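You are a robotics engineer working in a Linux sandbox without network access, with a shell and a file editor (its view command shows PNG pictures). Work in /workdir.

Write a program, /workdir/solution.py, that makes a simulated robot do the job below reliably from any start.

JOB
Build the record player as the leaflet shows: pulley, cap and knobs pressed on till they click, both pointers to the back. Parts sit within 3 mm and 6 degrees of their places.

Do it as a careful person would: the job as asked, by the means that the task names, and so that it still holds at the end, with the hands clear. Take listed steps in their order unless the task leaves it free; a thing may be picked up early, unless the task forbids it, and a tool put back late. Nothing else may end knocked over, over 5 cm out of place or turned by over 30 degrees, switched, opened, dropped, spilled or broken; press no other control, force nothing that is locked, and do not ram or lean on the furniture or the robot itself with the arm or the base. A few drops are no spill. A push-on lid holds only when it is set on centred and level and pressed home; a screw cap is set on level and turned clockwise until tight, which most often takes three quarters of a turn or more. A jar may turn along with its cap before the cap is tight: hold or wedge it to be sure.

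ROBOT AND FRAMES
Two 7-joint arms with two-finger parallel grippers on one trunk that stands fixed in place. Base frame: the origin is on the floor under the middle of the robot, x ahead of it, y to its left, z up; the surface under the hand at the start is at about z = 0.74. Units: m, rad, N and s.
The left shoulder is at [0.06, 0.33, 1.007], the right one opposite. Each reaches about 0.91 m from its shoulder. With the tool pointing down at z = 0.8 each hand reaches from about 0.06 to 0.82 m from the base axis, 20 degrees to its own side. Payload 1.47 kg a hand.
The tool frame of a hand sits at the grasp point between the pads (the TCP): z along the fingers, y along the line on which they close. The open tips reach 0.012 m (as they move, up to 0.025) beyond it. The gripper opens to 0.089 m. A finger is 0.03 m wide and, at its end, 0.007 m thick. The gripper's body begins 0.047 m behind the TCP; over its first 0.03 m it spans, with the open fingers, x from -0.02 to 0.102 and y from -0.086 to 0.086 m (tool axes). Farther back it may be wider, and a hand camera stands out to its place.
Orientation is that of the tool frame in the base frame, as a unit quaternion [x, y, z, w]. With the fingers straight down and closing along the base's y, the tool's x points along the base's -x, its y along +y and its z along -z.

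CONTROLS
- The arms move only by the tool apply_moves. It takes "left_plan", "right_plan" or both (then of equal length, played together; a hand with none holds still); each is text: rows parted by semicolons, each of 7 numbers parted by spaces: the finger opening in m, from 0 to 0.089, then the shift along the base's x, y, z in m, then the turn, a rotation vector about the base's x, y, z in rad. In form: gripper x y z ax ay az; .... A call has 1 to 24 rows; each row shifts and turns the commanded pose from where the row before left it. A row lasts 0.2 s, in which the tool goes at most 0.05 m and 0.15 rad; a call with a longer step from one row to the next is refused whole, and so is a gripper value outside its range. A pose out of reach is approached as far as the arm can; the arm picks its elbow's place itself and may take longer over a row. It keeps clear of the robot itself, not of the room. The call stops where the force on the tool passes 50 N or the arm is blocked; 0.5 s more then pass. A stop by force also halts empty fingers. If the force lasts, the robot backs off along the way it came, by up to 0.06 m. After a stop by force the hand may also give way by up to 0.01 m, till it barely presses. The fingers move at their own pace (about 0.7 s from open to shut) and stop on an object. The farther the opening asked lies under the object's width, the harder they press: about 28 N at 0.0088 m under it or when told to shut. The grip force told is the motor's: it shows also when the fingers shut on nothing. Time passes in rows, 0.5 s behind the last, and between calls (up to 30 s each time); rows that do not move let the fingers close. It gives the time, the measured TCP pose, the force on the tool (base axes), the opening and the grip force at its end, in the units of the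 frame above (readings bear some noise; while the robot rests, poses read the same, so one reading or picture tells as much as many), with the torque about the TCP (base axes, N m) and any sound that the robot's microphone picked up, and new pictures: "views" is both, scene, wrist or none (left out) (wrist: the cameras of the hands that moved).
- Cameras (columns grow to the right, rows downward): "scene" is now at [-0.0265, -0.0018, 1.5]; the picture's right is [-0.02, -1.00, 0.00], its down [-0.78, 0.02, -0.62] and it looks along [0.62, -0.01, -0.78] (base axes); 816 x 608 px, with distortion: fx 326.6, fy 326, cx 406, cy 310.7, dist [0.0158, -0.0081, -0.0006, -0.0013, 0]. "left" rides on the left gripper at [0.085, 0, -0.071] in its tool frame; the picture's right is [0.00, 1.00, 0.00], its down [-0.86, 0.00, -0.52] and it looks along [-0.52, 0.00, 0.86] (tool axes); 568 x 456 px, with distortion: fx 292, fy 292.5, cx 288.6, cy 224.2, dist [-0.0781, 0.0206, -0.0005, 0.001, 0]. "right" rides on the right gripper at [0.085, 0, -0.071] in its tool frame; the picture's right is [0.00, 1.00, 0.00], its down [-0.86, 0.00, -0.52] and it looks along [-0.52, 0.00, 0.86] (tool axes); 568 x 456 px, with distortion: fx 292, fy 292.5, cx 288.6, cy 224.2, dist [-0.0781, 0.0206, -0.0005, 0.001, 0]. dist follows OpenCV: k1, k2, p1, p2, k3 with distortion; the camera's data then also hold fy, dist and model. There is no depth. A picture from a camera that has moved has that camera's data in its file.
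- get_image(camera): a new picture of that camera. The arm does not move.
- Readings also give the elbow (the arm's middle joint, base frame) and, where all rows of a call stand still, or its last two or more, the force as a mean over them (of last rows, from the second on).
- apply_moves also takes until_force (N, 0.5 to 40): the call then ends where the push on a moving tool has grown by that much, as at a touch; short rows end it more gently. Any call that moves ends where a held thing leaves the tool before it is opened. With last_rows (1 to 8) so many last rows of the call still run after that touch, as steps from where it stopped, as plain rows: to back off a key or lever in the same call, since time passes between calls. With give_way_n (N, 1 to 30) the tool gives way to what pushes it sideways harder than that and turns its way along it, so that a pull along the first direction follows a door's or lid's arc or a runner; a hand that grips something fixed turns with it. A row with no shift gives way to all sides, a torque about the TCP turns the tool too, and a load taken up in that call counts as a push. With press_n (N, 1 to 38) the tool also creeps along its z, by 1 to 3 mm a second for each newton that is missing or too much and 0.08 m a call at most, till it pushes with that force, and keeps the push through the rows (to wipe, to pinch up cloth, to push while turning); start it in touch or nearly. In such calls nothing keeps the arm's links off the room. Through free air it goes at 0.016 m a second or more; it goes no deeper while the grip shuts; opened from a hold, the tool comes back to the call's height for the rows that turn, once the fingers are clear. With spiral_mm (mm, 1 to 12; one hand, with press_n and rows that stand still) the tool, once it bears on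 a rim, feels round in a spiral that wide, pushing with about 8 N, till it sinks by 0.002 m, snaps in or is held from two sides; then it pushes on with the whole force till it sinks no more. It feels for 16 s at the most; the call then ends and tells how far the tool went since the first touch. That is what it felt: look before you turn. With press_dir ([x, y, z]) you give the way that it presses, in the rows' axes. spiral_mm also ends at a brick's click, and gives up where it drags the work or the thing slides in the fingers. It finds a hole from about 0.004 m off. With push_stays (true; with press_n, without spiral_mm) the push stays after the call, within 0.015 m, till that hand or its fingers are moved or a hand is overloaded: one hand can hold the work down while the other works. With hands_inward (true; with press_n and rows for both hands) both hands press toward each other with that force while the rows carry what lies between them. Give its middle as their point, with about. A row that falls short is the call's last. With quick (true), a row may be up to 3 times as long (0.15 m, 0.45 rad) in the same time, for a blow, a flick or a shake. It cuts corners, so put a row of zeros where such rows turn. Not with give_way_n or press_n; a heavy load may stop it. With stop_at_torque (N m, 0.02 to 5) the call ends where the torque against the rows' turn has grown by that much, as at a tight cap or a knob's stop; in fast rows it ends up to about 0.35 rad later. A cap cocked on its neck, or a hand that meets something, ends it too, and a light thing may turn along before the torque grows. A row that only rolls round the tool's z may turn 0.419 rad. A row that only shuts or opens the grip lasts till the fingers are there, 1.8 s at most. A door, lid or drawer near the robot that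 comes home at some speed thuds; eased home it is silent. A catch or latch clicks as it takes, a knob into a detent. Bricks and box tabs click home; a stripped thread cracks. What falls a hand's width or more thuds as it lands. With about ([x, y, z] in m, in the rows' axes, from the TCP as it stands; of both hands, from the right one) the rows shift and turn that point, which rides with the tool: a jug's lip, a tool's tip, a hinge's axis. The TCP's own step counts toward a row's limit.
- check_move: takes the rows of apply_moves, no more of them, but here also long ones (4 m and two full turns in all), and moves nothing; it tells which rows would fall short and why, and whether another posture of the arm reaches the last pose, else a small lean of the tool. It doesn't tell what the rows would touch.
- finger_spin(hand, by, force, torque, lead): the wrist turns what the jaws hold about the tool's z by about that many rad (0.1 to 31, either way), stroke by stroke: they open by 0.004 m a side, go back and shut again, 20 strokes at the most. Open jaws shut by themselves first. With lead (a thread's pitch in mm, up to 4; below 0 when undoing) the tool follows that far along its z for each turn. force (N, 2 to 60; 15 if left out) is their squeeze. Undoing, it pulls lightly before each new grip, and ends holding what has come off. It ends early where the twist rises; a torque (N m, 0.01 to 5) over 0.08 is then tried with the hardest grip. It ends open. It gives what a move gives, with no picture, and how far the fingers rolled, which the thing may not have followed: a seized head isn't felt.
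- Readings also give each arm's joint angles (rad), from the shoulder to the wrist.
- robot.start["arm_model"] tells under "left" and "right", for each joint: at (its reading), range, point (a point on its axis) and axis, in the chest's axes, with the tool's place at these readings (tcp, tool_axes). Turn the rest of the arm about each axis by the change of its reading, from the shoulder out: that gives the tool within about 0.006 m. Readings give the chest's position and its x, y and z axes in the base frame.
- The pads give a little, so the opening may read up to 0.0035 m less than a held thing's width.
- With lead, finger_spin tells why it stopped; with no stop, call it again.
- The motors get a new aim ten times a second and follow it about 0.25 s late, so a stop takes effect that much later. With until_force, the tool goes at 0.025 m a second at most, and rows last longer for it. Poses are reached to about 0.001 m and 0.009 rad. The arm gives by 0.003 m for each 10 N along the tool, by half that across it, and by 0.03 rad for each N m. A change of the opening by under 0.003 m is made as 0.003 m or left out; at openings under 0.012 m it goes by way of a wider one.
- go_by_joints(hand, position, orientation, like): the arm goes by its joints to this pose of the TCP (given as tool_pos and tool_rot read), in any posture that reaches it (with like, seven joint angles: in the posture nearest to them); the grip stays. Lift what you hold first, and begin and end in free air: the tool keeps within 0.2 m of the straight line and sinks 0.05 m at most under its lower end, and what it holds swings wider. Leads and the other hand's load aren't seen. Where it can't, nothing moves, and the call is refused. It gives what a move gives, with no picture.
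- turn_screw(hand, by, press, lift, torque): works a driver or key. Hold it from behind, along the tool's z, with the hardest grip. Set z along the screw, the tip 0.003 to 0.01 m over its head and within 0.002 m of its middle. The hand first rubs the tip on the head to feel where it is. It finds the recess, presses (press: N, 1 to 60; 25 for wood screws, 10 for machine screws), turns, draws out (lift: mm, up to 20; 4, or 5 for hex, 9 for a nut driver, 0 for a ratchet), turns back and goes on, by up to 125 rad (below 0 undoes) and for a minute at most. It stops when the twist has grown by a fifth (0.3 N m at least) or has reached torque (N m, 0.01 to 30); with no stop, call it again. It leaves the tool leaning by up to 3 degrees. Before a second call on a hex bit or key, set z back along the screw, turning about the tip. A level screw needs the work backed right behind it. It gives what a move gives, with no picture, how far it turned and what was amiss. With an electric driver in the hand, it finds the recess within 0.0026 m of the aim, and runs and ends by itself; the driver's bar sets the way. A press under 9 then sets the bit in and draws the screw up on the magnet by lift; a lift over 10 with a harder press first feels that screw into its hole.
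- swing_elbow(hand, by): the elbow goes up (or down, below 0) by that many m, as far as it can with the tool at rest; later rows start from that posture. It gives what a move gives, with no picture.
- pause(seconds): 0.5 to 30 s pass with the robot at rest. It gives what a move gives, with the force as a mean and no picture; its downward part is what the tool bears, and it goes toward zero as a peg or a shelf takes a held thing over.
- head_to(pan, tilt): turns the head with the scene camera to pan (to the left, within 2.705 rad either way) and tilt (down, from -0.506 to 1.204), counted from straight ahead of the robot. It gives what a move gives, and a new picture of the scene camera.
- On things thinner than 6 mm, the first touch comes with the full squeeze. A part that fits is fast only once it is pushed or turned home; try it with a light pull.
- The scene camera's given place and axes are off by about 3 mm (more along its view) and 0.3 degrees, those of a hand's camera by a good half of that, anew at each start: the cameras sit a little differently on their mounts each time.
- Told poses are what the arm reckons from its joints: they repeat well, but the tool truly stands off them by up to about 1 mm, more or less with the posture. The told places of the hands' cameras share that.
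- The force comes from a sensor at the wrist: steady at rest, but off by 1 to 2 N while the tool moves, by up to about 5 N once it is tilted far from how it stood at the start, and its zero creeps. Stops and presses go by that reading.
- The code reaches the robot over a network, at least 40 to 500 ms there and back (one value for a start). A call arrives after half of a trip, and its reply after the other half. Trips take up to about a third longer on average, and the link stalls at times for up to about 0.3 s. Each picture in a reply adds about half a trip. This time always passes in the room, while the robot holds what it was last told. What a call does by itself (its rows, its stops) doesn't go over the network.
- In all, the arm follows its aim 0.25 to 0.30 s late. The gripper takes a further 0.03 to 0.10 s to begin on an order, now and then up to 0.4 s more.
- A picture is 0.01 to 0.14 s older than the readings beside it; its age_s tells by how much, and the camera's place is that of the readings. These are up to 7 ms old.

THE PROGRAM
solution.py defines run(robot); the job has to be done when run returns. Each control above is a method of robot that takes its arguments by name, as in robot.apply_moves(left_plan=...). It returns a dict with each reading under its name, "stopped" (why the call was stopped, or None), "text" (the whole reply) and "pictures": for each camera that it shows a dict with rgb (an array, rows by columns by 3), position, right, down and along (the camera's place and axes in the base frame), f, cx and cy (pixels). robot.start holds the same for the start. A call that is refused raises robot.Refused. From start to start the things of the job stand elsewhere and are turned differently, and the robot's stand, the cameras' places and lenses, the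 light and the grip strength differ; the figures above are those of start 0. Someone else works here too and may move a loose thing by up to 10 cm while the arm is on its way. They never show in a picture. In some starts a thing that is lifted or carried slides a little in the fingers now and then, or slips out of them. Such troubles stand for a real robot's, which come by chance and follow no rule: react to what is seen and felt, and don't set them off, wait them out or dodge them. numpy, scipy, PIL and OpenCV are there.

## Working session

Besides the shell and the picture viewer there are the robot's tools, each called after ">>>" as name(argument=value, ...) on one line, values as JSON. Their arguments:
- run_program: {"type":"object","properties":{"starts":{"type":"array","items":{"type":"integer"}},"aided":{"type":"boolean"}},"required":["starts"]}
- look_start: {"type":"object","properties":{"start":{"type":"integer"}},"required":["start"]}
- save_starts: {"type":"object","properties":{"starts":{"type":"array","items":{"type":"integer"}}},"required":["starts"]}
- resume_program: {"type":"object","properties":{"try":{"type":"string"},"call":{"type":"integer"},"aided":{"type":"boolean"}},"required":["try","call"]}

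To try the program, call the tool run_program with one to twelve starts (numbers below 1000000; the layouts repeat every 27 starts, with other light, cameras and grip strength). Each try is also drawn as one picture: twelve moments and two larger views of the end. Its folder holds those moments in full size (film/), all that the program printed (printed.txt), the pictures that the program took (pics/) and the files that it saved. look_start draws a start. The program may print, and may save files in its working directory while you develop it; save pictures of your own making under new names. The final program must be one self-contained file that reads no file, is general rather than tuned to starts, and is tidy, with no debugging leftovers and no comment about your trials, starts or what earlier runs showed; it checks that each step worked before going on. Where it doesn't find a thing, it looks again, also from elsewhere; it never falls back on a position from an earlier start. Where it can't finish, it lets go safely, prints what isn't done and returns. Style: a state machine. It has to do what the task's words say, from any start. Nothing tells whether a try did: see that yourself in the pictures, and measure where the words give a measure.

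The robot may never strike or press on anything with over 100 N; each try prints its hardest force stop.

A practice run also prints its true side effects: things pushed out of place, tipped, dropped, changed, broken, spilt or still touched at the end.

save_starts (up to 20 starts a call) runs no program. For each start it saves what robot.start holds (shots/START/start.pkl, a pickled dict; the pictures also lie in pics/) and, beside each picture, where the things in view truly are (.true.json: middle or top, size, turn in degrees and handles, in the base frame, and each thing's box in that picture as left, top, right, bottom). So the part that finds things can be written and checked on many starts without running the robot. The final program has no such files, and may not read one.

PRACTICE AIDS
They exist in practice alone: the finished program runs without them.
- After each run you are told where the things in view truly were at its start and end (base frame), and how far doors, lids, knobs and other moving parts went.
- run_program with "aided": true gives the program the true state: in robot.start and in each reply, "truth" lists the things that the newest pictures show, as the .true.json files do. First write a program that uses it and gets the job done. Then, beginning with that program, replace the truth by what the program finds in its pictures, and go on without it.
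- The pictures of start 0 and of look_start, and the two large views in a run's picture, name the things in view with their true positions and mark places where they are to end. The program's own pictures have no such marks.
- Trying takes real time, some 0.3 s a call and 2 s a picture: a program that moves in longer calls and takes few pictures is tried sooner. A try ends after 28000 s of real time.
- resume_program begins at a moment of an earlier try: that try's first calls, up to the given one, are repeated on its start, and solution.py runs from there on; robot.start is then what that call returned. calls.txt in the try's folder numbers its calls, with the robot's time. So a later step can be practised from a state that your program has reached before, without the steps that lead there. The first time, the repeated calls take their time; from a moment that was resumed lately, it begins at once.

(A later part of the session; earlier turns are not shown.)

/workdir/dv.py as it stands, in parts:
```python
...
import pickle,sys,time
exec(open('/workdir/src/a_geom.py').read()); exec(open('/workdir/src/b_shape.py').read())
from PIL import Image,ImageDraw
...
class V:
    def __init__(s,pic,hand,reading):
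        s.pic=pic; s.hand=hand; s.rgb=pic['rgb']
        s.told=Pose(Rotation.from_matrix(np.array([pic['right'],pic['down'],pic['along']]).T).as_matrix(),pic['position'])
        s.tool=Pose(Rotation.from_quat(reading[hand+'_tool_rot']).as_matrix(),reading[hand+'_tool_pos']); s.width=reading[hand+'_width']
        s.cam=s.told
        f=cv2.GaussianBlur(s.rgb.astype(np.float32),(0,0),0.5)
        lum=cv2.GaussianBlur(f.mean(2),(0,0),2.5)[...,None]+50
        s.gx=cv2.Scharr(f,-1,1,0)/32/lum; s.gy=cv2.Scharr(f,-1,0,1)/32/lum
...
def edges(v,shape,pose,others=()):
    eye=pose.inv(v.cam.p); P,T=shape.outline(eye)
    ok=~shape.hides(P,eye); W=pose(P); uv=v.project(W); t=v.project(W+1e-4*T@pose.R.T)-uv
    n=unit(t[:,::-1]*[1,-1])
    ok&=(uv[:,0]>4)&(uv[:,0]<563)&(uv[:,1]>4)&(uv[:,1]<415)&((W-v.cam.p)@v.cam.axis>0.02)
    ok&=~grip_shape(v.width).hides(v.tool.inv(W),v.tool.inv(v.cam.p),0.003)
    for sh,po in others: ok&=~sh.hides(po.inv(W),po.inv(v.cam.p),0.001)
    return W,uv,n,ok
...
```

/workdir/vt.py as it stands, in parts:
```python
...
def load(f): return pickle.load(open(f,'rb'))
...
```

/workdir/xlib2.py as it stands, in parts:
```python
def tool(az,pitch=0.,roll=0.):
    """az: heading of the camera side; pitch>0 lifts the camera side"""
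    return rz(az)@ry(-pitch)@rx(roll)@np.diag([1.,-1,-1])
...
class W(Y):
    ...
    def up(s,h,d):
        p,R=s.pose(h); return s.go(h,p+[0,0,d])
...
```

View /workdir/v/a.png

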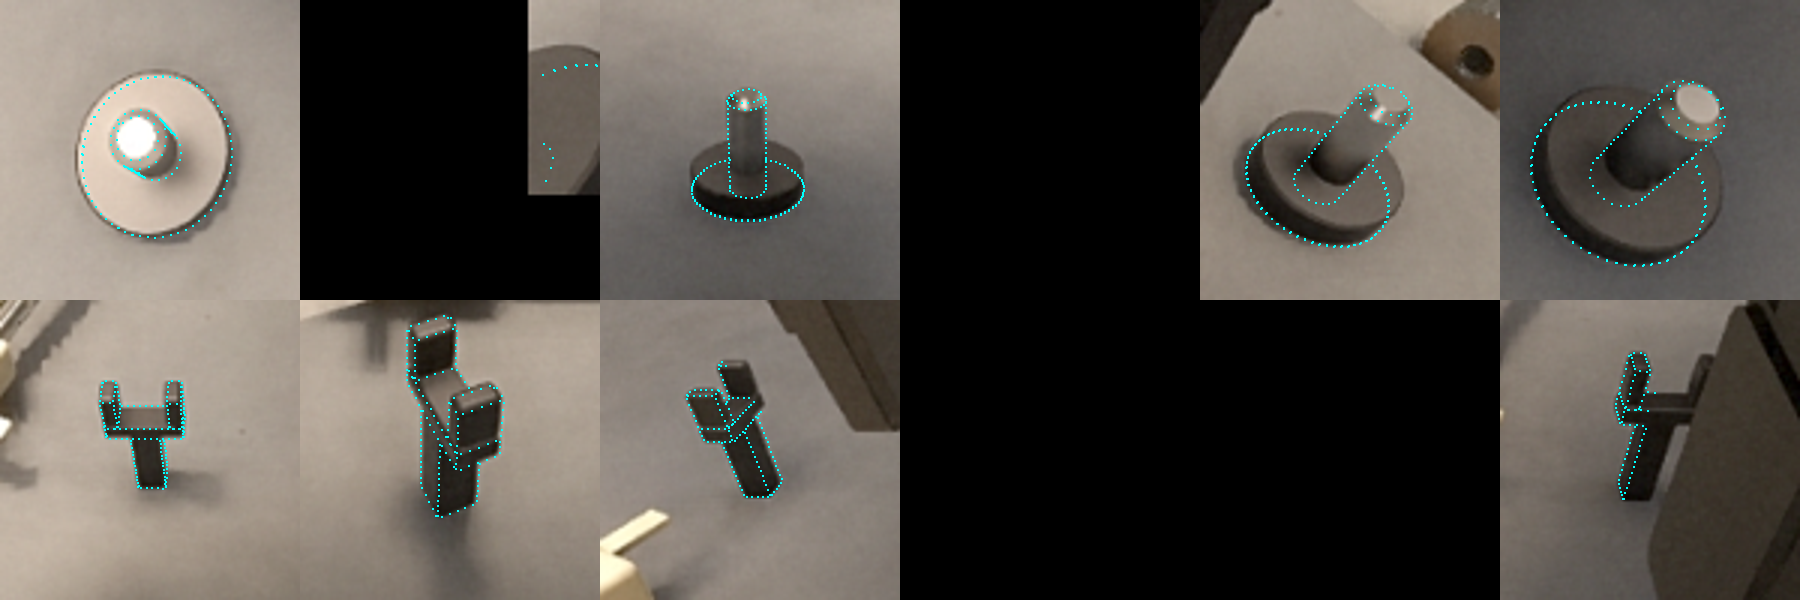

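```bash
cd /workdir && mkdir -p old && cp src/a_geom.py src/b_shape.py old/ && sed -i "s#/workdir/src/a_geom.py#/workdir/old/a_geom.py#; s#/workdir/src/b_shape.py#/workdir/old/b_shape.py#" dv.py
cat > src/a_geom.py <<'EOF'
"""Builds the record player of the leaflet, by sight and touch.

All places are kept in the frame of the deck: its origin is the middle of the plinth's top,
x points to the back and z up. Each hand learns where that frame lies, and how its camera is
mounted, from pictures of the plinth. Parts are found by fitting their known shapes to the
edges in the pictures. The state machine at the end of the file takes the leaflet's steps in
order and checks each of them.
"""
from functools import cached_property, lru_cache

import cv2
import numpy as np
from scipy.spatial.transform import Rotation

MM = 0.001
DEG = np.pi / 180
X, Y, Z = np.eye(3)


# ---------------------------------------------------------------- geometry

def length(v):
    return np.linalg.norm(v, axis=-1)


def unit(v):
    return v / np.maximum(length(v), 1e-12)[..., None]


def rot(vector):
    return Rotation.from_rotvec(vector).as_matrix()


def rotvec(matrix):
    return Rotation.from_matrix(matrix).as_rotvec()


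def yawed(angle):
    return rot(np.multiply.outer(angle, Z))


def heading(v):
    return np.arctan2(v[..., 1], v[..., 0])


def wrap(angle):
    return (angle + np.pi) % (2 * np.pi) - np.pi


def angle_between(a, b):
    return np.arccos(np.clip((unit(a) * unit(b)).sum(-1), -1, 1))


def combinations(*lists):
    """Every combination of the lists' values, as one flat array for each list."""
    return [grid.ravel() for grid in np.meshgrid(*lists, indexing="ij")]


def tool_turn(azimuth, pitch=0.0, roll=0.0):
    """Fingers down and camera side towards azimuth; pitch lifts that side, roll lifts one finger."""
    angles = np.stack(np.broadcast_arrays(azimuth, roll + np.pi, pitch), -1)
    return Rotation.from_euler("ZXY", angles).as_matrix()


def tool_angles(R):
    """Azimuth, pitch and roll of a tool orientation."""
    return (np.arctan2(R[..., 0, 1], -R[..., 1, 1]), np.arctan2(R[..., 2, 0], -R[..., 2, 2]),
            -np.arcsin(np.clip(R[..., 2, 1], -1, 1)))


class Pose:
    """A frame, or a batch of frames."""

    def __init__(self, R=np.eye(3), p=np.zeros(3)):
        R, p = np.asarray(R, float), np.asarray(p, float)
        batch = np.broadcast_shapes(R.shape[:-2], p.shape[:-1])
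        self.R, self.p = np.broadcast_to(R, batch + (3, 3)), np.broadcast_to(p, batch + (3,))

    def __matmul__(self, other):
        return Pose(self.R @ other.R, (self.R @ other.p[..., None])[..., 0] + self.p)

    def __call__(self, points):
        if np.ndim(points) == 1:
            return self.R @ points + self.p
        return points @ np.swapaxes(self.R, -1, -2) + self.p[..., None, :]

    def __getitem__(self, index):
        return Pose(self.R[index], self.p[index])

    def __len__(self):
        return len(self.p)

    @staticmethod
    def join(poses):
        return Pose(np.concatenate([pose.R.reshape(-1, 3, 3) for pose in poses]),
                    np.concatenate([pose.p.reshape(-1, 3) for pose in poses]))

    @property
    def inv(self):
        back = np.swapaxes(self.R, -1, -2)
        return Pose(back, -(back @ self.p[..., None])[..., 0])

    @property
    def axis(self):
        return self.R[..., 2]

    @property
    def yaw(self):
        return heading(self.R[..., 0])

    @property
    def tilt(self):
        return angle_between(self.axis, Z)

    def moved(self, shift, turn=None):
        return Pose(self.R if turn is None else rot(turn) @ self.R, self.p + shift)

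    def raised(self, height):
        return self.moved(np.multiply.outer(height, Z))

    def minus(self, other):
        """The shift and the turn that take the other pose to this one."""
        return np.concatenate([self.p - other.p, rotvec(self.R @ other.inv.R)], -1)
EOF
cat > src/b_shape.py <<'EOF'


# ------------------------------------------------------------------ shapes

class Shape:
    """A rigid thing made of cones and blocks, with the edges that show in a picture.

    It is described in mm and kept in m; step is the spacing of the points on its edges.
    """

    def __init__(self, step=1.5):
        self.step = step
        self.points, self.tangents = np.zeros((0, 3)), np.zeros((0, 3))
        self.frames, self.origins = np.zeros((0, 3, 3)), np.zeros((0, 3))
        self.halves, self.tapers = np.zeros((0, 3)), np.zeros((0, 2))
        self.flanks = np.zeros((0, 2))

    def _edge(self, points, tangents):
        self.points = np.vstack([self.points, points * MM])
        self.tangents = np.vstack([self.tangents, np.broadcast_to(tangents, points.shape)])

    def _solid(self, frame, origin, half, radius=1e4, slope=0.0):
        self.frames = np.vstack([self.frames, [frame]])
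        self.origins = np.vstack([self.origins, np.array(origin) * MM])
        self.halves = np.vstack([self.halves, np.array(half) * MM])
        self.tapers = np.vstack([self.tapers, [radius * MM, slope]])

    def _stations(self, span, step):
        count = int(span / (step or self.step) + 0.63)
        return (np.arange(count) + 0.5) / max(count, 1)

    def ring(self, radius, z, at=(0, 0, 0), frame=np.eye(3), step=None):
        turn = 2 * np.pi * self._stations(2 * np.pi * radius, step)
        c, s, one = np.cos(turn), np.sin(turn), np.ones(len(turn))
        self._edge(np.c_[radius * c, radius * s, z * one] @ frame.T + at, np.c_[-s, c, 0 * one] @ frame.T)
        return self

    def line(self, *corners, step=None):
        corners = np.array(corners, float)
        for a, b in zip(corners, corners[1:]):
            self._edge(a + self._stations(length(b - a), step)[:, None] * (b - a), unit(b - a))
        return self

    def cone(self, z0, z1, r0, r1=None, at=(0, 0, 0), frame=np.eye(3), rims=(0, 1), step=None):
        r1 = r0 if r1 is None else r1
        for z, r in np.array([(z0, r0), (z1, r1)])[list(rims)]:
            self.ring(r, z, at, frame, step)
        along = (self._stations(z1 - z0, step) - 0.5) * (z1 - z0) * MM
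        self.flanks = np.vstack([self.flanks, np.c_[np.full(len(along), len(self.origins)), along]])
        widest = max(r0, r1)
        self._solid(frame, frame[:, 2] * (z0 + z1) / 2 + at, (widest, widest, (z1 - z0) / 2),
                    (r0 + r1) / 2, (r1 - r0) / (z1 - z0))
        return self

    def pin(self, z0, z1, radius, chamfer, at=(0, 0, 0)):
        self.cone(z0, z1 - chamfer, radius, at=at)
        return self.cone(z1 - chamfer, z1, radius, radius - chamfer, at=at, rims=(1,))

    def block(self, xs, ys, zs, drawn=True, step=None):
        low, high = np.sort([xs, ys, zs], axis=1).T
        middle, half = (low + high) / 2, (high - low) / 2
        self._solid(np.eye(3), middle, half)
        for k in range(3 if drawn else 0):
            for signs in ((1, 1, 1), (1, 1, -1), (1, -1, 1), (1, -1, -1)):
                end = middle + np.roll(signs, k) * half
                self.line(end, end - 2 * half[k] * np.eye(3)[k], step=step)
        return self

    def _local(self, points):
        return (points - self.origins[:, None]) @ self.frames

    def hides(self, points, eye):
        """Which points lie behind this shape as seen from eye, all in the shape's frame."""
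        start = self._local(points)
        way = self._local(eye[None]) - start + 1e-12
        half = self.halves[:, None] - 0.2 * MM
        a, b = (-half - start) / way, (half - start) / way
        enter, leave = np.maximum(np.minimum(a, b).max(2), 0), np.minimum(np.maximum(a, b).min(2), 1)
        r = self.tapers[:, :1] - 0.2 * MM + self.tapers[:, 1:] * start[..., 2]
        dr = self.tapers[:, 1:] * way[..., 2]
        qa = (way[..., :2] ** 2).sum(2) - dr ** 2
        qb = (way[..., :2] * start[..., :2]).sum(2) - r * dr
        qc = (start[..., :2] ** 2).sum(2) - r ** 2
        t = np.array([enter, leave, np.clip(-qb / (qa + 1e-15), enter, leave)])
        return ((enter < leave) & (((qa * t + 2 * qb) * t + qc).min(0) < 0)).any(0)

    def outline(self, eye):
        """Points and directions of the edges that show from eye, the cones' flanks among them."""
        index, z = self.flanks[:, 0].astype(int), self.flanks[:, 1]
        frames, (radius, slope) = self.frames[index], self.tapers[index].T
        seen = self._local(eye[None])[index, 0]
        spread = np.arccos(np.clip((radius + slope * seen[:, 2]) / (length(seen[:, :2]) + 1e-9), -1, 1))
        points, tangents = [self.points], [self.tangents]
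        for turn in (heading(seen) + spread, heading(seen) - spread):
            c, s, r = np.cos(turn), np.sin(turn), radius + slope * z
            points.append(np.einsum("sij,sj->si", frames, np.c_[r * c, r * s, z]) + self.origins[index])
            tangents.append(np.einsum("sij,sj->si", frames, np.c_[slope * c, slope * s, np.ones(len(z))]))
        points, tangents = np.vstack(points), np.vstack(tangents)
        shown = ~self.hides(points, eye)
        return points[shown], tangents[shown]

    def distance(self, points):
        """How far points, in the shape's frame, lie outside it."""
        local = self._local(points)
        over = np.abs(local) - self.halves[:, None]
        flank = length(local[..., :2]) - self.tapers[:, :1]
        side = np.maximum(length(np.maximum(over[..., :2], 0)), flank)
        outside = np.hypot(side, np.maximum(over[..., 2], 0))
        return np.where(outside > 0, outside, np.maximum(over.max(2), flank)).min(0)

    @lru_cache(maxsize=None)
    def skins(self, step):
        """For each solid, points all over its surface, at most step apart."""
        def span(half):
            return np.linspace(-half, half, int(np.ceil(2 * half / step)) + 1)

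        skins = []
        for frame, origin, half, (radius, slope) in zip(self.frames, self.origins, self.halves, self.tapers):
            if radius > 1:
                faces = [np.c_[*combinations(*[(-h, h) if i == k else span(h) for i, h in enumerate(half)])]
                         for k in range(3)]
            else:
                turn, z = combinations(span(np.pi * half[0]) / half[0], span(half[2]))
                ends = np.c_[*combinations(span(half[0]), span(half[1]), (-half[2], half[2]))]
                r = radius + slope * z
                faces = [np.c_[r * np.cos(turn), r * np.sin(turn), z],
                         ends[length(ends[:, :2]) < radius + slope * ends[:, 2]]]
            skins.append(np.unique(np.vstack(faces), axis=0) @ frame.T + origin)
        return skins

    def skin(self, step):
        return np.vstack(self.skins(step))
EOF
cat > src/c_models.py <<'EOF'


# ------------------------------------------------- the things of the job

DECK_HEIGHT = 0.811
BOARD, TABLE = -60 * MM, -71 * MM
MOTOR, STUD, SPINDLE = (5, 93, 0), (-24, 84.7, 0), (5, 35, 0)
PILLAR, FORK, SPEED, VOLUME = (66, -100, 0), (-39, -100, 0), (-86, 116, 0), (-86, -52, 0)
PEG = (29, 0, 9)


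def add_arm_stand(shape, y, base, top):
    """A pillar with its pin and the fork that goes with it; top is the pillar's shoulder."""
    shape.cone(base, top, 11.9, at=(PILLAR[0], y, 0)).pin(top, top + 16.5, 4, 1.4, at=(PILLAR[0], y, 0))
    xs = (FORK[0] - 3, FORK[0] + 3)
    shape.block(xs, (y - 3, y + 3), (base, top + 10), step=3).block(xs, (y - 7.8, y + 7.8), (top + 10, top + 13))
    for side in (-1, 1):
        shape.block(xs, (y + side * 5.2, y + side * 7.8), (top + 13, top + 21.7))
    return shape


def deck_fittings():
    shape = Shape()
    shape.cone(0, 3.5, 5.9, at=MOTOR).pin(3.5, 15.8, 2, 0.8, at=MOTOR)
    shape.cone(1.8, 5.9, 4.7, at=STUD).pin(5.9, 21.9, 2.5, 0.9, at=STUD)
    shape.cone(0, 7.8, 8.8, at=SPINDLE).pin(7.8, 24.8, 5, 2, at=SPINDLE)
    for shaft in (SPEED, VOLUME):
        nut = yawed(np.arange(7) * 60 * DEG)[:, :, 0] * 7.1 + shaft
        shape.pin(2.9, 13.2, 2.9, 0.8, at=shaft).line(*(nut + 2.9 * Z))
    strap = np.array([(1, 1, 1), (1, -1, 1), (-1, -1, 1), (-1, 1, 1), (1, 1, 1)]) * (25.5, 5.6, 1.8)
    shape.line(*Pose(yawed(40 * DEG), (-39.2, 71.9, 0))(strap), step=2.5)
    return add_arm_stand(shape, PILLAR[1], 0, 24)


FITTINGS = deck_fittings()
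BOARD_STAND = add_arm_stand(Shape(), -344, -60, -54)
BASES = Shape(4).block((-110, 110), (-140, 140), (-60, 0)).block((-200, 140), (-390, 390), (-71, -60))


class Handle:
    """A place to grip a part, in mm: round about the line from start to end, or by its two ends."""

    def __init__(self, width, start, end, by_ends=False, roll=12 * DEG, cost=0.0):
        start, end = np.array(start) * MM, np.array(end) * MM
        self.width, self.by_ends, self.roll, self.cost = width * MM, by_ends, roll, cost
        self.middle, self.axis, self.half = (start + end) / 2, unit(end - start), length(end - start) / 2


class Kind:
    """A kind of part. Its frame has the origin in the mouth of its bore and z along the bore."""

    def __init__(self, name, shape, handles, colour, depth, clicks=False, two_sided=False, aimed=False):
        self.name, self.shape, self.handles, self.colour = name, shape, handles, colour
        self.depth, self.clicks, self.two_sided, self.aimed = depth * MM, clicks, two_sided, aimed
        self.skin = shape.skin(4 * MM if len(shape.points) > 400 else 2 * MM)
        self.height = self.skin[:, 2].max()
        self.middle = Z * self.height / 2


def round_handles(radius, band, height):
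    return [Handle(2 * radius, band[0] * Z, band[1] * Z), Handle(height, 0 * Z, height * Z, by_ends=True, cost=3)]


def pickup_arm():
    shape = Shape().pin(0, 25, 11, 1).block((8, 40), (-7, 7), (4.8, 8.8)).pin(8.8, 21.3, 2.5, 0.8, at=(PEG[0], 0, 0))
    shape.cone(-128, -10, 3.3, at=(0, 0, 17), frame=rot(Y * 90 * DEG), rims=(), step=6)
    shape.block((-159.6, -128), (-7.8, 7.8), (12.7, 21.7)).block((-151.8, -146.8), (-20, -7.8), (20.4, 21.9))
    return shape.block((-156, -140), (-5, 5), (7, 12.7), drawn=False)


def platter():
    shape = Shape(4).cone(0, 22, 85).cone(22, 23, 80.7, rims=(1,))
    return shape.cone(23, 37, 19, step=2).cone(37, 38, 19, 18, rims=(1,), step=2)


PULLEY = Kind("pulley", Shape(1).cone(0, 12, 6.5).cone(12, 15, 5).cone(15, 18, 3.8).ring(2.3, 0),
              round_handles(6.5, (0, 12), 18), "brass", depth=12, clicks=True)
WHEEL = Kind("idler wheel", Shape(2).cone(0, 9, 21).ring(15.9, 0).ring(15.9, 9).ring(3.3, 0).ring(3.3, 9),
             round_handles(21, (0, 9), 9), "grey", depth=16, two_sided=True)
CAP = Kind("cap", Shape(1).pin(0, 9.5, 6.9, 0.8).ring(2.8, 0),
           round_handles(7, (0, 8.7), 9.5), "cream", depth=6.7, clicks=True)
PLATTER = Kind("platter", platter(), [Handle(38, 23 * Z, 37 * Z)], "cream", depth=17)
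ARM = Kind("pickup arm", pickup_arm(),
           [Handle(22, 0 * Z, 24 * Z), Handle(7, (-44, 0, 17), (-20, 0, 17), roll=60 * DEG, cost=3)],
           "cream", depth=16.5, aimed=True)
WEIGHT = Kind("counterweight", Shape().cone(0, 15, 10.9).ring(3.3, 0).ring(3.3, 15),
              round_handles(11, (0, 15), 15), "grey", depth=12.3, two_sided=True)
KNOB = Kind("knob", Shape().cone(0, 17, 10.8, rims=(1,)).cone(17, 18, 10.8, 9.8, rims=(1,))
            .ring(13.8, 0).ring(13.8, 2).ring(3.3, 0),
            round_handles(11, (0, 17), 18), "cream", depth=10.2, clicks=True, aimed=True)

# The leaflet's steps: what goes on, and where its origin ends up.
STEPS = [(kind, name, Pose(p=(np.array(place) + Z * z) * MM)) for kind, name, place, z in (
    (PULLEY, "pulley", MOTOR, 3.8), (WHEEL, "idler wheel", STUD, 6), (CAP, "cap", STUD, 15.2),
    (PLATTER, "platter", SPINDLE, 8), (ARM, "pickup arm", PILLAR, 24),
    (WEIGHT, "counterweight", np.add(PILLAR, PEG), 24),
    (KNOB, "speed knob", SPEED, 3), (KNOB, "volume knob", VOLUME, 3))]


# -------------------------------------------------------------- the gripper

OPEN = 0.089
PAD_HALF, PAD_LENGTH = 15 * MM, 38 * MM
CAMERA = Pose(np.array([[0, 1, 0], [-0.8565, 0, -0.5162], [-0.5162, 0, 0.8565]]).T, (0.085, 0, -0.071))


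def tip_reach(width):
    """How far the finger tips stand out beyond the tool's origin; they swing forward as they shut."""
    return np.sqrt(0.0547 ** 2 - (0.035 - (OPEN - width) / 2) ** 2) - 0.0293


@lru_cache(maxsize=None)
def gripper(opening, width):
    """The pads and the rest of a hand, open by so much and as long as it gets when it shuts to width."""
    inner, tip = opening / 2 / MM, tip_reach(width) / MM
    pads, body = Shape(), Shape()
    for side in (-1, 1):
        pads.block((-15, 15), (side * inner, side * (inner + 7)), (tip - 11, tip), drawn=False)
        pads.block((-15, 15), (side * inner, side * (inner + 12.5)), (tip - 40, tip - 11), drawn=False)
        body.block((-12, 12), (side * (inner + 3), side * (inner + 26)), (tip - 52, tip - 30), drawn=False)
        body.block((-16, 16), (side * (0.6 * inner + 8), side * (0.65 * inner + 58)), (-80, tip - 52), drawn=False)
    body.block((-20, 27), (-52, 52), (-77, -47), drawn=False).block((-38, 38), (-52, 52), (-150, -77), drawn=False)
    body.block((-55, -28), (-18, 18), (-120, -80), drawn=False).block((38, 110), (-25, 25), (-150, -67), drawn=False)
    return pads, body.cone(-290, -150, 46, rims=())
EOF
cat > src/d_view.py <<'EOF'


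# ------------------------------------------------------------------- sight

def sample(image, pixels):
    """The image's values at pixels of any batch shape."""
    flat = np.asarray(pixels, np.float32).reshape(len(pixels), -1, 2)
    values = cv2.remap(image, flat, None, cv2.INTER_LINEAR, borderMode=cv2.BORDER_REPLICATE)
    return values.reshape(np.shape(pixels)[:-1] + image.shape[2:])


def edge_strength(contrast):
    """From 0 for no edge to 1 for a clear one."""
    return contrast ** 2 / (contrast ** 2 + 0.05 ** 2)


class View:
    """A picture with the place of its camera."""

    def __init__(self, picture, hand=None):
        self.rgb, self.lens = picture["rgb"], np.array(picture["dist"])
        self.focal, self.centre = np.array([picture["f"], picture["fy"]]), np.array([picture["cx"], picture["cy"]])
        axes = np.array([picture["right"], picture["down"], picture["along"]]).T
        self.camera = self.told = Pose(rot(rotvec(axes)), picture["position"])
        if hand:
            self.hand, self.tool, self.width = hand, hand.told, hand.width
            self.place()

    def place(self):
        """Put the camera where the hand's calibration has it."""
        shift, turn = self.hand.mount.reshape(2, 3) @ self.tool.R.T
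        self.camera = self.hand.deck.inv @ self.told.moved(shift, turn)

    def project(self, points, camera=None):
        camera = self.camera if camera is None else camera
        local = (points - camera.p) @ camera.R
        flat = local[..., :2] / np.maximum(local[..., 2:], MM)
        x, y = flat[..., 0], flat[..., 1]
        k1, k2, p1, p2, k3 = self.lens
        r2 = np.minimum(x * x + y * y, 3)
        scale = 1 + r2 * (k1 + r2 * (k2 + r2 * k3))
        bent = np.stack([x * scale + 2 * p1 * x * y + p2 * (r2 + 2 * x * x),
                         y * scale + 2 * p2 * x * y + p1 * (r2 + 2 * y * y)], -1)
        return np.clip(bent * self.focal + self.centre, -1e4, 1e4)

    def project_edges(self, points, tangents):
        """Pixels of edge points and the edges' normals in the picture."""
        pixels = self.project(points)
        along = unit(self.project(points + 0.1 * MM * tangents) - pixels)
        return pixels, along[..., ::-1] * (1, -1)

    @cached_property
    def clear(self):
        """Where the picture is not covered by the hand itself."""
        mask = np.ones(self.rgb.shape[:2], np.uint8)
        width = round(self.width, 3)
        pads, body = gripper(width, width)
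        camera = self.tool.inv @ self.hand.deck @ self.camera
        for solid in pads.skins(1.0) + body.skins(1.0)[:5]:
            cv2.fillConvexPoly(mask, cv2.convexHull(self.project(solid, camera).round().astype(np.int32)), 0)
        return cv2.erode(mask, np.ones((5, 5), np.uint8), borderValue=0)

    def shows(self, points, pixels=None):
        """Which points are in the picture and hidden by neither hand nor plinth."""
        pixels = self.project(points) if pixels is None else pixels
        shown = (sample(self.clear, pixels) > 0) & (points[:, 2] > TABLE - MM)
        if shown.any():
            shown[shown] = ~BASES.hides(points[shown] + MM * Z, self.camera.p)
        return shown

    @cached_property
    def gradient(self):
        """The colours' gradients along columns and along rows, relative to the local brightness."""
        image = cv2.GaussianBlur(self.rgb.astype(np.float32), (0, 0), 0.5)
        level = 32 * (cv2.GaussianBlur(image.mean(2), (0, 0), 2.5)[..., None] + 50)
        return cv2.Scharr(image, -1, 1, 0) / level, cv2.Scharr(image, -1, 0, 1) / level

    def match(self, pixels, normals, blur):
        """For each pixel, how far along its normal the best edge lies, and how good it is."""
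        steps = np.arange(-2.5 * blur - 1, 2.5 * blur + 1.01, 0.5)
        gx, gy = (sample(g, pixels[:, None] + steps[:, None] * normals[:, None]) for g in self.gradient)
        nx, ny = normals.T[:, :, None, None]
        across, along = length(gx * nx + gy * ny), length(gx * ny - gy * nx)
        peaks = (across[:, 1:-1] >= across[:, :-2]) & (across[:, 1:-1] > across[:, 2:])
        worth = peaks * (edge_strength(np.maximum(across - 1.5 * along, 0)) * np.exp(-steps ** 2 / 2 / blur ** 2))[:, 1:-1]
        rows, best = np.arange(len(pixels)), worth.argmax(1)
        before, peak, after = (across[rows, best + k] for k in range(3))
        fraction = np.clip((before - after) / (before - 2 * peak + after - 1e-9) / 2, -0.5, 0.5)
        return steps[best + 1] + fraction / 2, worth[rows, best]

    def equations(self, shape, pose, blur):
        """Normal equations for the shift and turn that bring a shape onto the picture's edges.

        The last two values are the summed worth of its matches and the number of points tried.
        """
        points, tangents = shape.outline(pose.inv(self.camera.p))
        points = pose(points)
        pixels, normals = self.project_edges(points, tangents @ pose.R.T)
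        shown = self.shows(points, pixels)
        if shown.sum() < 8:
            return np.zeros((6, 6)), np.zeros(6), 0.0, 0
        points, pixels, normals = points[shown], pixels[shown], normals[shown]
        offsets, worth = self.match(pixels, normals, blur)
        by_shift = ((self.project(points + 1e-6 * np.eye(3)[:, None]) - pixels) * normals).sum(2).T / 1e-6
        jacobian = np.hstack([by_shift, np.cross(points - pose.p, by_shift)])
        weighted = jacobian.T * worth
        return weighted @ jacobian, weighted @ offsets, worth.sum(), len(points)


def solve(terms, basis, doubt, current, slack):
    """One least-squares step for unknowns that move a shape in several views.

    terms are the views' equations, basis tells for each view what the unknowns do to the shape,
    doubt is how far they may stray and current how far they have. Each view also has a small
    shift of its own, since the arm's readings err a little with its posture; slack is updated.
    """
    size = len(doubt)
    doubt = np.r_[doubt, np.full(slack.size, 0.3 * MM)]
    H, g = np.diag(doubt ** -2.0), -np.r_[current, slack.ravel()] * doubt ** -2.0
    for k, (term, B) in enumerate(zip(terms, basis)):
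        J = np.hstack([B, np.zeros((6, slack.size))])
        J[:3, size + 3 * k:size + 3 * k + 3] = np.eye(3)
        H, g = H + J.T @ term[0] @ J, g + J.T @ term[1]
    step = np.linalg.solve(H, g)
    slack += step[size:].reshape(-1, 3)
    return step[:size]


def fit(shape, start, views, blurs=(3, 2, 1.5, 1, 1), doubt=(5 * MM, 20 * DEG), basis=np.eye(6)):
    """Move a shape from start onto the views' edges.

    Gives its pose, the share of its edges that is matched and the number of points in view.
    """
    pose, strayed, slack = start, np.zeros(6), np.zeros((len(views), 3))
    doubt = np.repeat(doubt, 6 // len(doubt))
    for blur in blurs:
        terms = [view.equations(shape, pose.moved(shift), blur) for view, shift in zip(views, slack)]
        step = solve(terms, [basis] * len(views), doubt, strayed, slack)
        pose, strayed = pose.moved(*(basis @ step).reshape(2, 3)), strayed + step
    worth, count = sum(term[2] for term in terms), sum(term[3] for term in terms)
    return pose, worth / max(count, 1), count


def calibrate(hand, views, blurs):
    """Find where the deck lies for this hand and how its camera is mounted; gives the match."""
    doubt = np.r_[8 * MM, 8 * MM, 1.5 * MM, 3 * DEG, np.repeat([2.5 * MM, 0.25 * DEG], 3)]
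    start, slack = hand.deck, np.zeros((len(views), 3))
    for blur in blurs:
        terms, basis = [], []
        for view, shift in zip(views, slack):
            terms.append(view.equations(FITTINGS, Pose(p=shift), blur))
            axes = (hand.deck.inv @ view.tool).R
            by_mount = np.block([[axes, np.cross(view.camera.p, axes.T).T], [0 * axes, axes]])
            basis.append(np.hstack([np.eye(6)[:, [0, 1, 2, 5]], -by_mount]))
        moved = hand.deck.minus(start)
        step = solve(terms, basis, doubt, np.r_[moved[:2], hand.deck.p[2] - DECK_HEIGHT, moved[5], hand.mount], slack)
        hand.deck, hand.mount = hand.deck @ Pose(yawed(step[3]), step[:3]), hand.mount + step[4:]
        for view in views:
            view.place()
    return sum(term[2] for term in terms) / max(sum(term[3] for term in terms), 1)


def find_deck(view):
    """The deck's pose in the base frame from a picture of the scene camera, or None."""
    cell = 2.5 * MM
    x, y = np.meshgrid(np.arange(0.1, 1.1, cell), np.arange(-0.7, 0.7, cell), indexing="ij")
    red, green, blue = np.moveaxis(sample(view.rgb, view.project(np.dstack([x, y, 0 * x + DECK_HEIGHT]))) + 5.0, 2, 0)
    redness = cv2.GaussianBlur(np.log(red * blue ** 0.5 / green ** 1.5), (0, 0), 1)
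    for level in np.median(redness) + np.arange(0.2, 0.9, 0.05):
        mask = cv2.morphologyEx((redness > level).astype(np.uint8), cv2.MORPH_OPEN, np.ones((7, 7), np.uint8))
        for contour in cv2.findContours(mask, cv2.RETR_EXTERNAL, cv2.CHAIN_APPROX_SIMPLE)[0]:
            corners = cv2.boxPoints(cv2.minAreaRect(contour))[:, ::-1] * cell + (x[0, 0], y[0, 0])
            short, long = sorted(np.diff(corners[:3], axis=0), key=length)
            if abs(length(short) - 0.213) < 0.012 and abs(length(long) - 0.273) < 0.015:
                return Pose(yawed(heading(short * np.sign(short[0]))), [*corners.mean(0), DECK_HEIGHT])
    return None
EOF
cat > lib.py <<'EOF'
import glob,pickle,sys,time,json,os
for f in sorted(glob.glob('/workdir/src/*.py')): exec(compile(open(f).read(),f,'exec'))
from PIL import Image,ImageDraw
np.set_printoptions(precision=4,suppress=True,linewidth=170)
def grid(ims,out='v/a.png',cols=3):
    w=max(i.width for i in ims);h=max(i.height for i in ims);rows=(len(ims)+cols-1)//cols
    W=Image.new('RGB',(w*min(cols,len(ims)),h*rows))
    for k,im in enumerate(ims): W.paste(im,((k%cols)*w,(k//cols)*h))
    W.save(out)
def overlay(v,items=(),center=None,half=40,zoom=6,text=None,marks=()):
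    if center is None: box=(0,0,v.rgb.shape[1],v.rgb.shape[0])
    else:
        c=np.round(v.project(np.array(center))).astype(int); box=(c[0]-half,c[1]-half,c[0]+half,c[1]+half)
    im=Image.fromarray((255*(v.rgb/255.)**0.75).astype(np.uint8)).crop(box); im=im.resize((int(im.width*zoom),int(im.height*zoom)),Image.BICUBIC); d=ImageDraw.Draw(im)
    for sh,po in items:
        P=po(sh.outline(po.inv(v.camera.p))[0]); P=P[v.shows(P)]
        for u in v.project(P):
            x,y=(u-box[:2]+0.5)*zoom; d.rectangle([x-(zoom>2),y-(zoom>2),x,y],fill=(0,255,255))
    for p in marks:
        x,y=(v.project(np.array(p))-box[:2]+0.5)*zoom; d.ellipse([x-2,y-2,x+2,y+2],fill=(255,0,255))
    im=im.rotate(180)
    if text: ImageDraw.Draw(im).text((3,3),text,fill=(255,255,0))
    return im
def shot_truth(s):
    T={}
    for f in glob.glob('/workdir/shots/%d/pics/*.true.json'%s):
        d=json.load(open(f)); d=d['things'] if isinstance(d,dict) else d
        for t in d: T[(t['name'],tuple(t['centre']))]=t
    return list(T.values())
EOF
cat > t3.py <<'EOF'
from lib import *
print(np.round(tool_turn(0.3,0.4,0.2),3), tool_angles(tool_turn(0.3,0.4,0.2)), tool_turn(0,0.3).round(2), tip_reach(0.089),tip_reach(0.02),[len(k.skin) for k in(PULLEY,WHEEL,CAP,PLATTER,ARM,WEIGHT,KNOB)],[len(k.shape.points) for k in(PULLEY,WHEEL,CAP,PLATTER,ARM,WEIGHT,KNOB)],len(FITTINGS.points))
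for s in range(29):
    st=pickle.load(open('shots/%d/start.pkl'%s,'rb')); d=find_deck(View(st['pictures']['scene']))
    t=[t for t in shot_truth(s) if 'plinth' in t['name']]
    print(s,t[0]['centre'][:2] if t else None,None if d is None else ((d.p[:2]-t[0]['centre'][:2])*1e3 if t else d.p,round(d.yaw/DEG,1)))
EOF
python3 t3.py
```

```text
[[ 0.903  0.29   0.318]
 [ 0.198 -0.936  0.29 ]
 [ 0.382 -0.199 -0.903]] (np.float64(0.29999999999999993), np.float64(0.3999999999999999), np.float64(0.20000000000000007)) [[ 0.96  0.    0.3 ]
 [ 0.   -1.   -0.  ]
 [ 0.3   0.   -0.96]] 0.012736769618989514 0.02539771476030786 [358, 1066, 312, 7174, 864, 500, 764] [209, 252, 142, 572, 495, 120, 216] 818
0 [0.627, 0.025] (array([-8.25,  8.75]), np.float64(0.0))
1 [0.627, 0.125] (array([-2.  , -1.25]), np.float64(0.0))
2 [0.677, 0.075] None
3 [0.677, 0.025] (array([-8.2501, -1.25  ]), np.float64(0.0))
4 [0.627, -0.025] (array([-4.5001,  2.5   ]), np.float64(0.0))
5 [0.677, -0.025] (array([-3.25,  6.25]), np.float64(0.0))
6 [0.677, 0.125] (array([-2. ,  2.5]), np.float64(0.0))
7 [0.427, 0.125] (array([-5.75, -1.25]), np.float64(0.0))
8 [0.627, 0.175] (array([-2.0001, -0.    ]), np.float64(0.0))
9 [0.677, 0.025] (array([-7.2416, -1.4263]), np.float64(1.1))
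10 [0.627, 0.125] (array([-5.7501, -5.0001]), np.float64(0.0))
11 None (array([0.7225, 0.125 , 0.811 ]), np.float64(0.0))
12 [0.527, 0.125] (array([-7. , -2.5]), np.float64(0.0))
13 [0.677, 0.175] None
14 [0.427, 0.225] (array([5.5 , 1.25]), np.float64(0.0))
15 [0.577, 0.075] (array([ 4.25, -0.  ]), np.float64(0.0))
16 [0.577, 0.075] (array([-4.5 ,  6.25]), np.float64(0.0))
17 [0.577, 0.175] (array([-3.25,  6.25]), np.float64(0.0))
18 [0.527, 0.025] (array([-4.5 , -1.25]), np.float64(0.0))
19 [0.677, 0.125] (array([-35.75,  -1.25]), np.float64(0.0))
20 [0.577, -0.025] (array([ 3., -0.]), np.float64(0.0))
21 [0.677, 0.025] (array([-2.0001,  2.4999]), np.float64(0.0))
22 [0.677, 0.125] (array([0.5 , 1.25]), np.float64(0.0))
23 [0.477, -0.025] (array([ 1.75, -2.5 ]), np.float64(0.0))
24 [0.577, 0.125] (array([0.5, 7.5]), np.float64(0.0))
25 [0.627, 0.075] (array([-10.75,  -0.  ]), np.float64(0.0))
26 [0.627, 0.025] (array([-9.5, -0. ]), np.float64(0.0))
27 [0.627, 0.025] (array([-5.75, -3.75]), np.float64(0.0))
28 [0.627, 0.125] (array([-5.75, -2.5 ]), np.float64(0.0))
```

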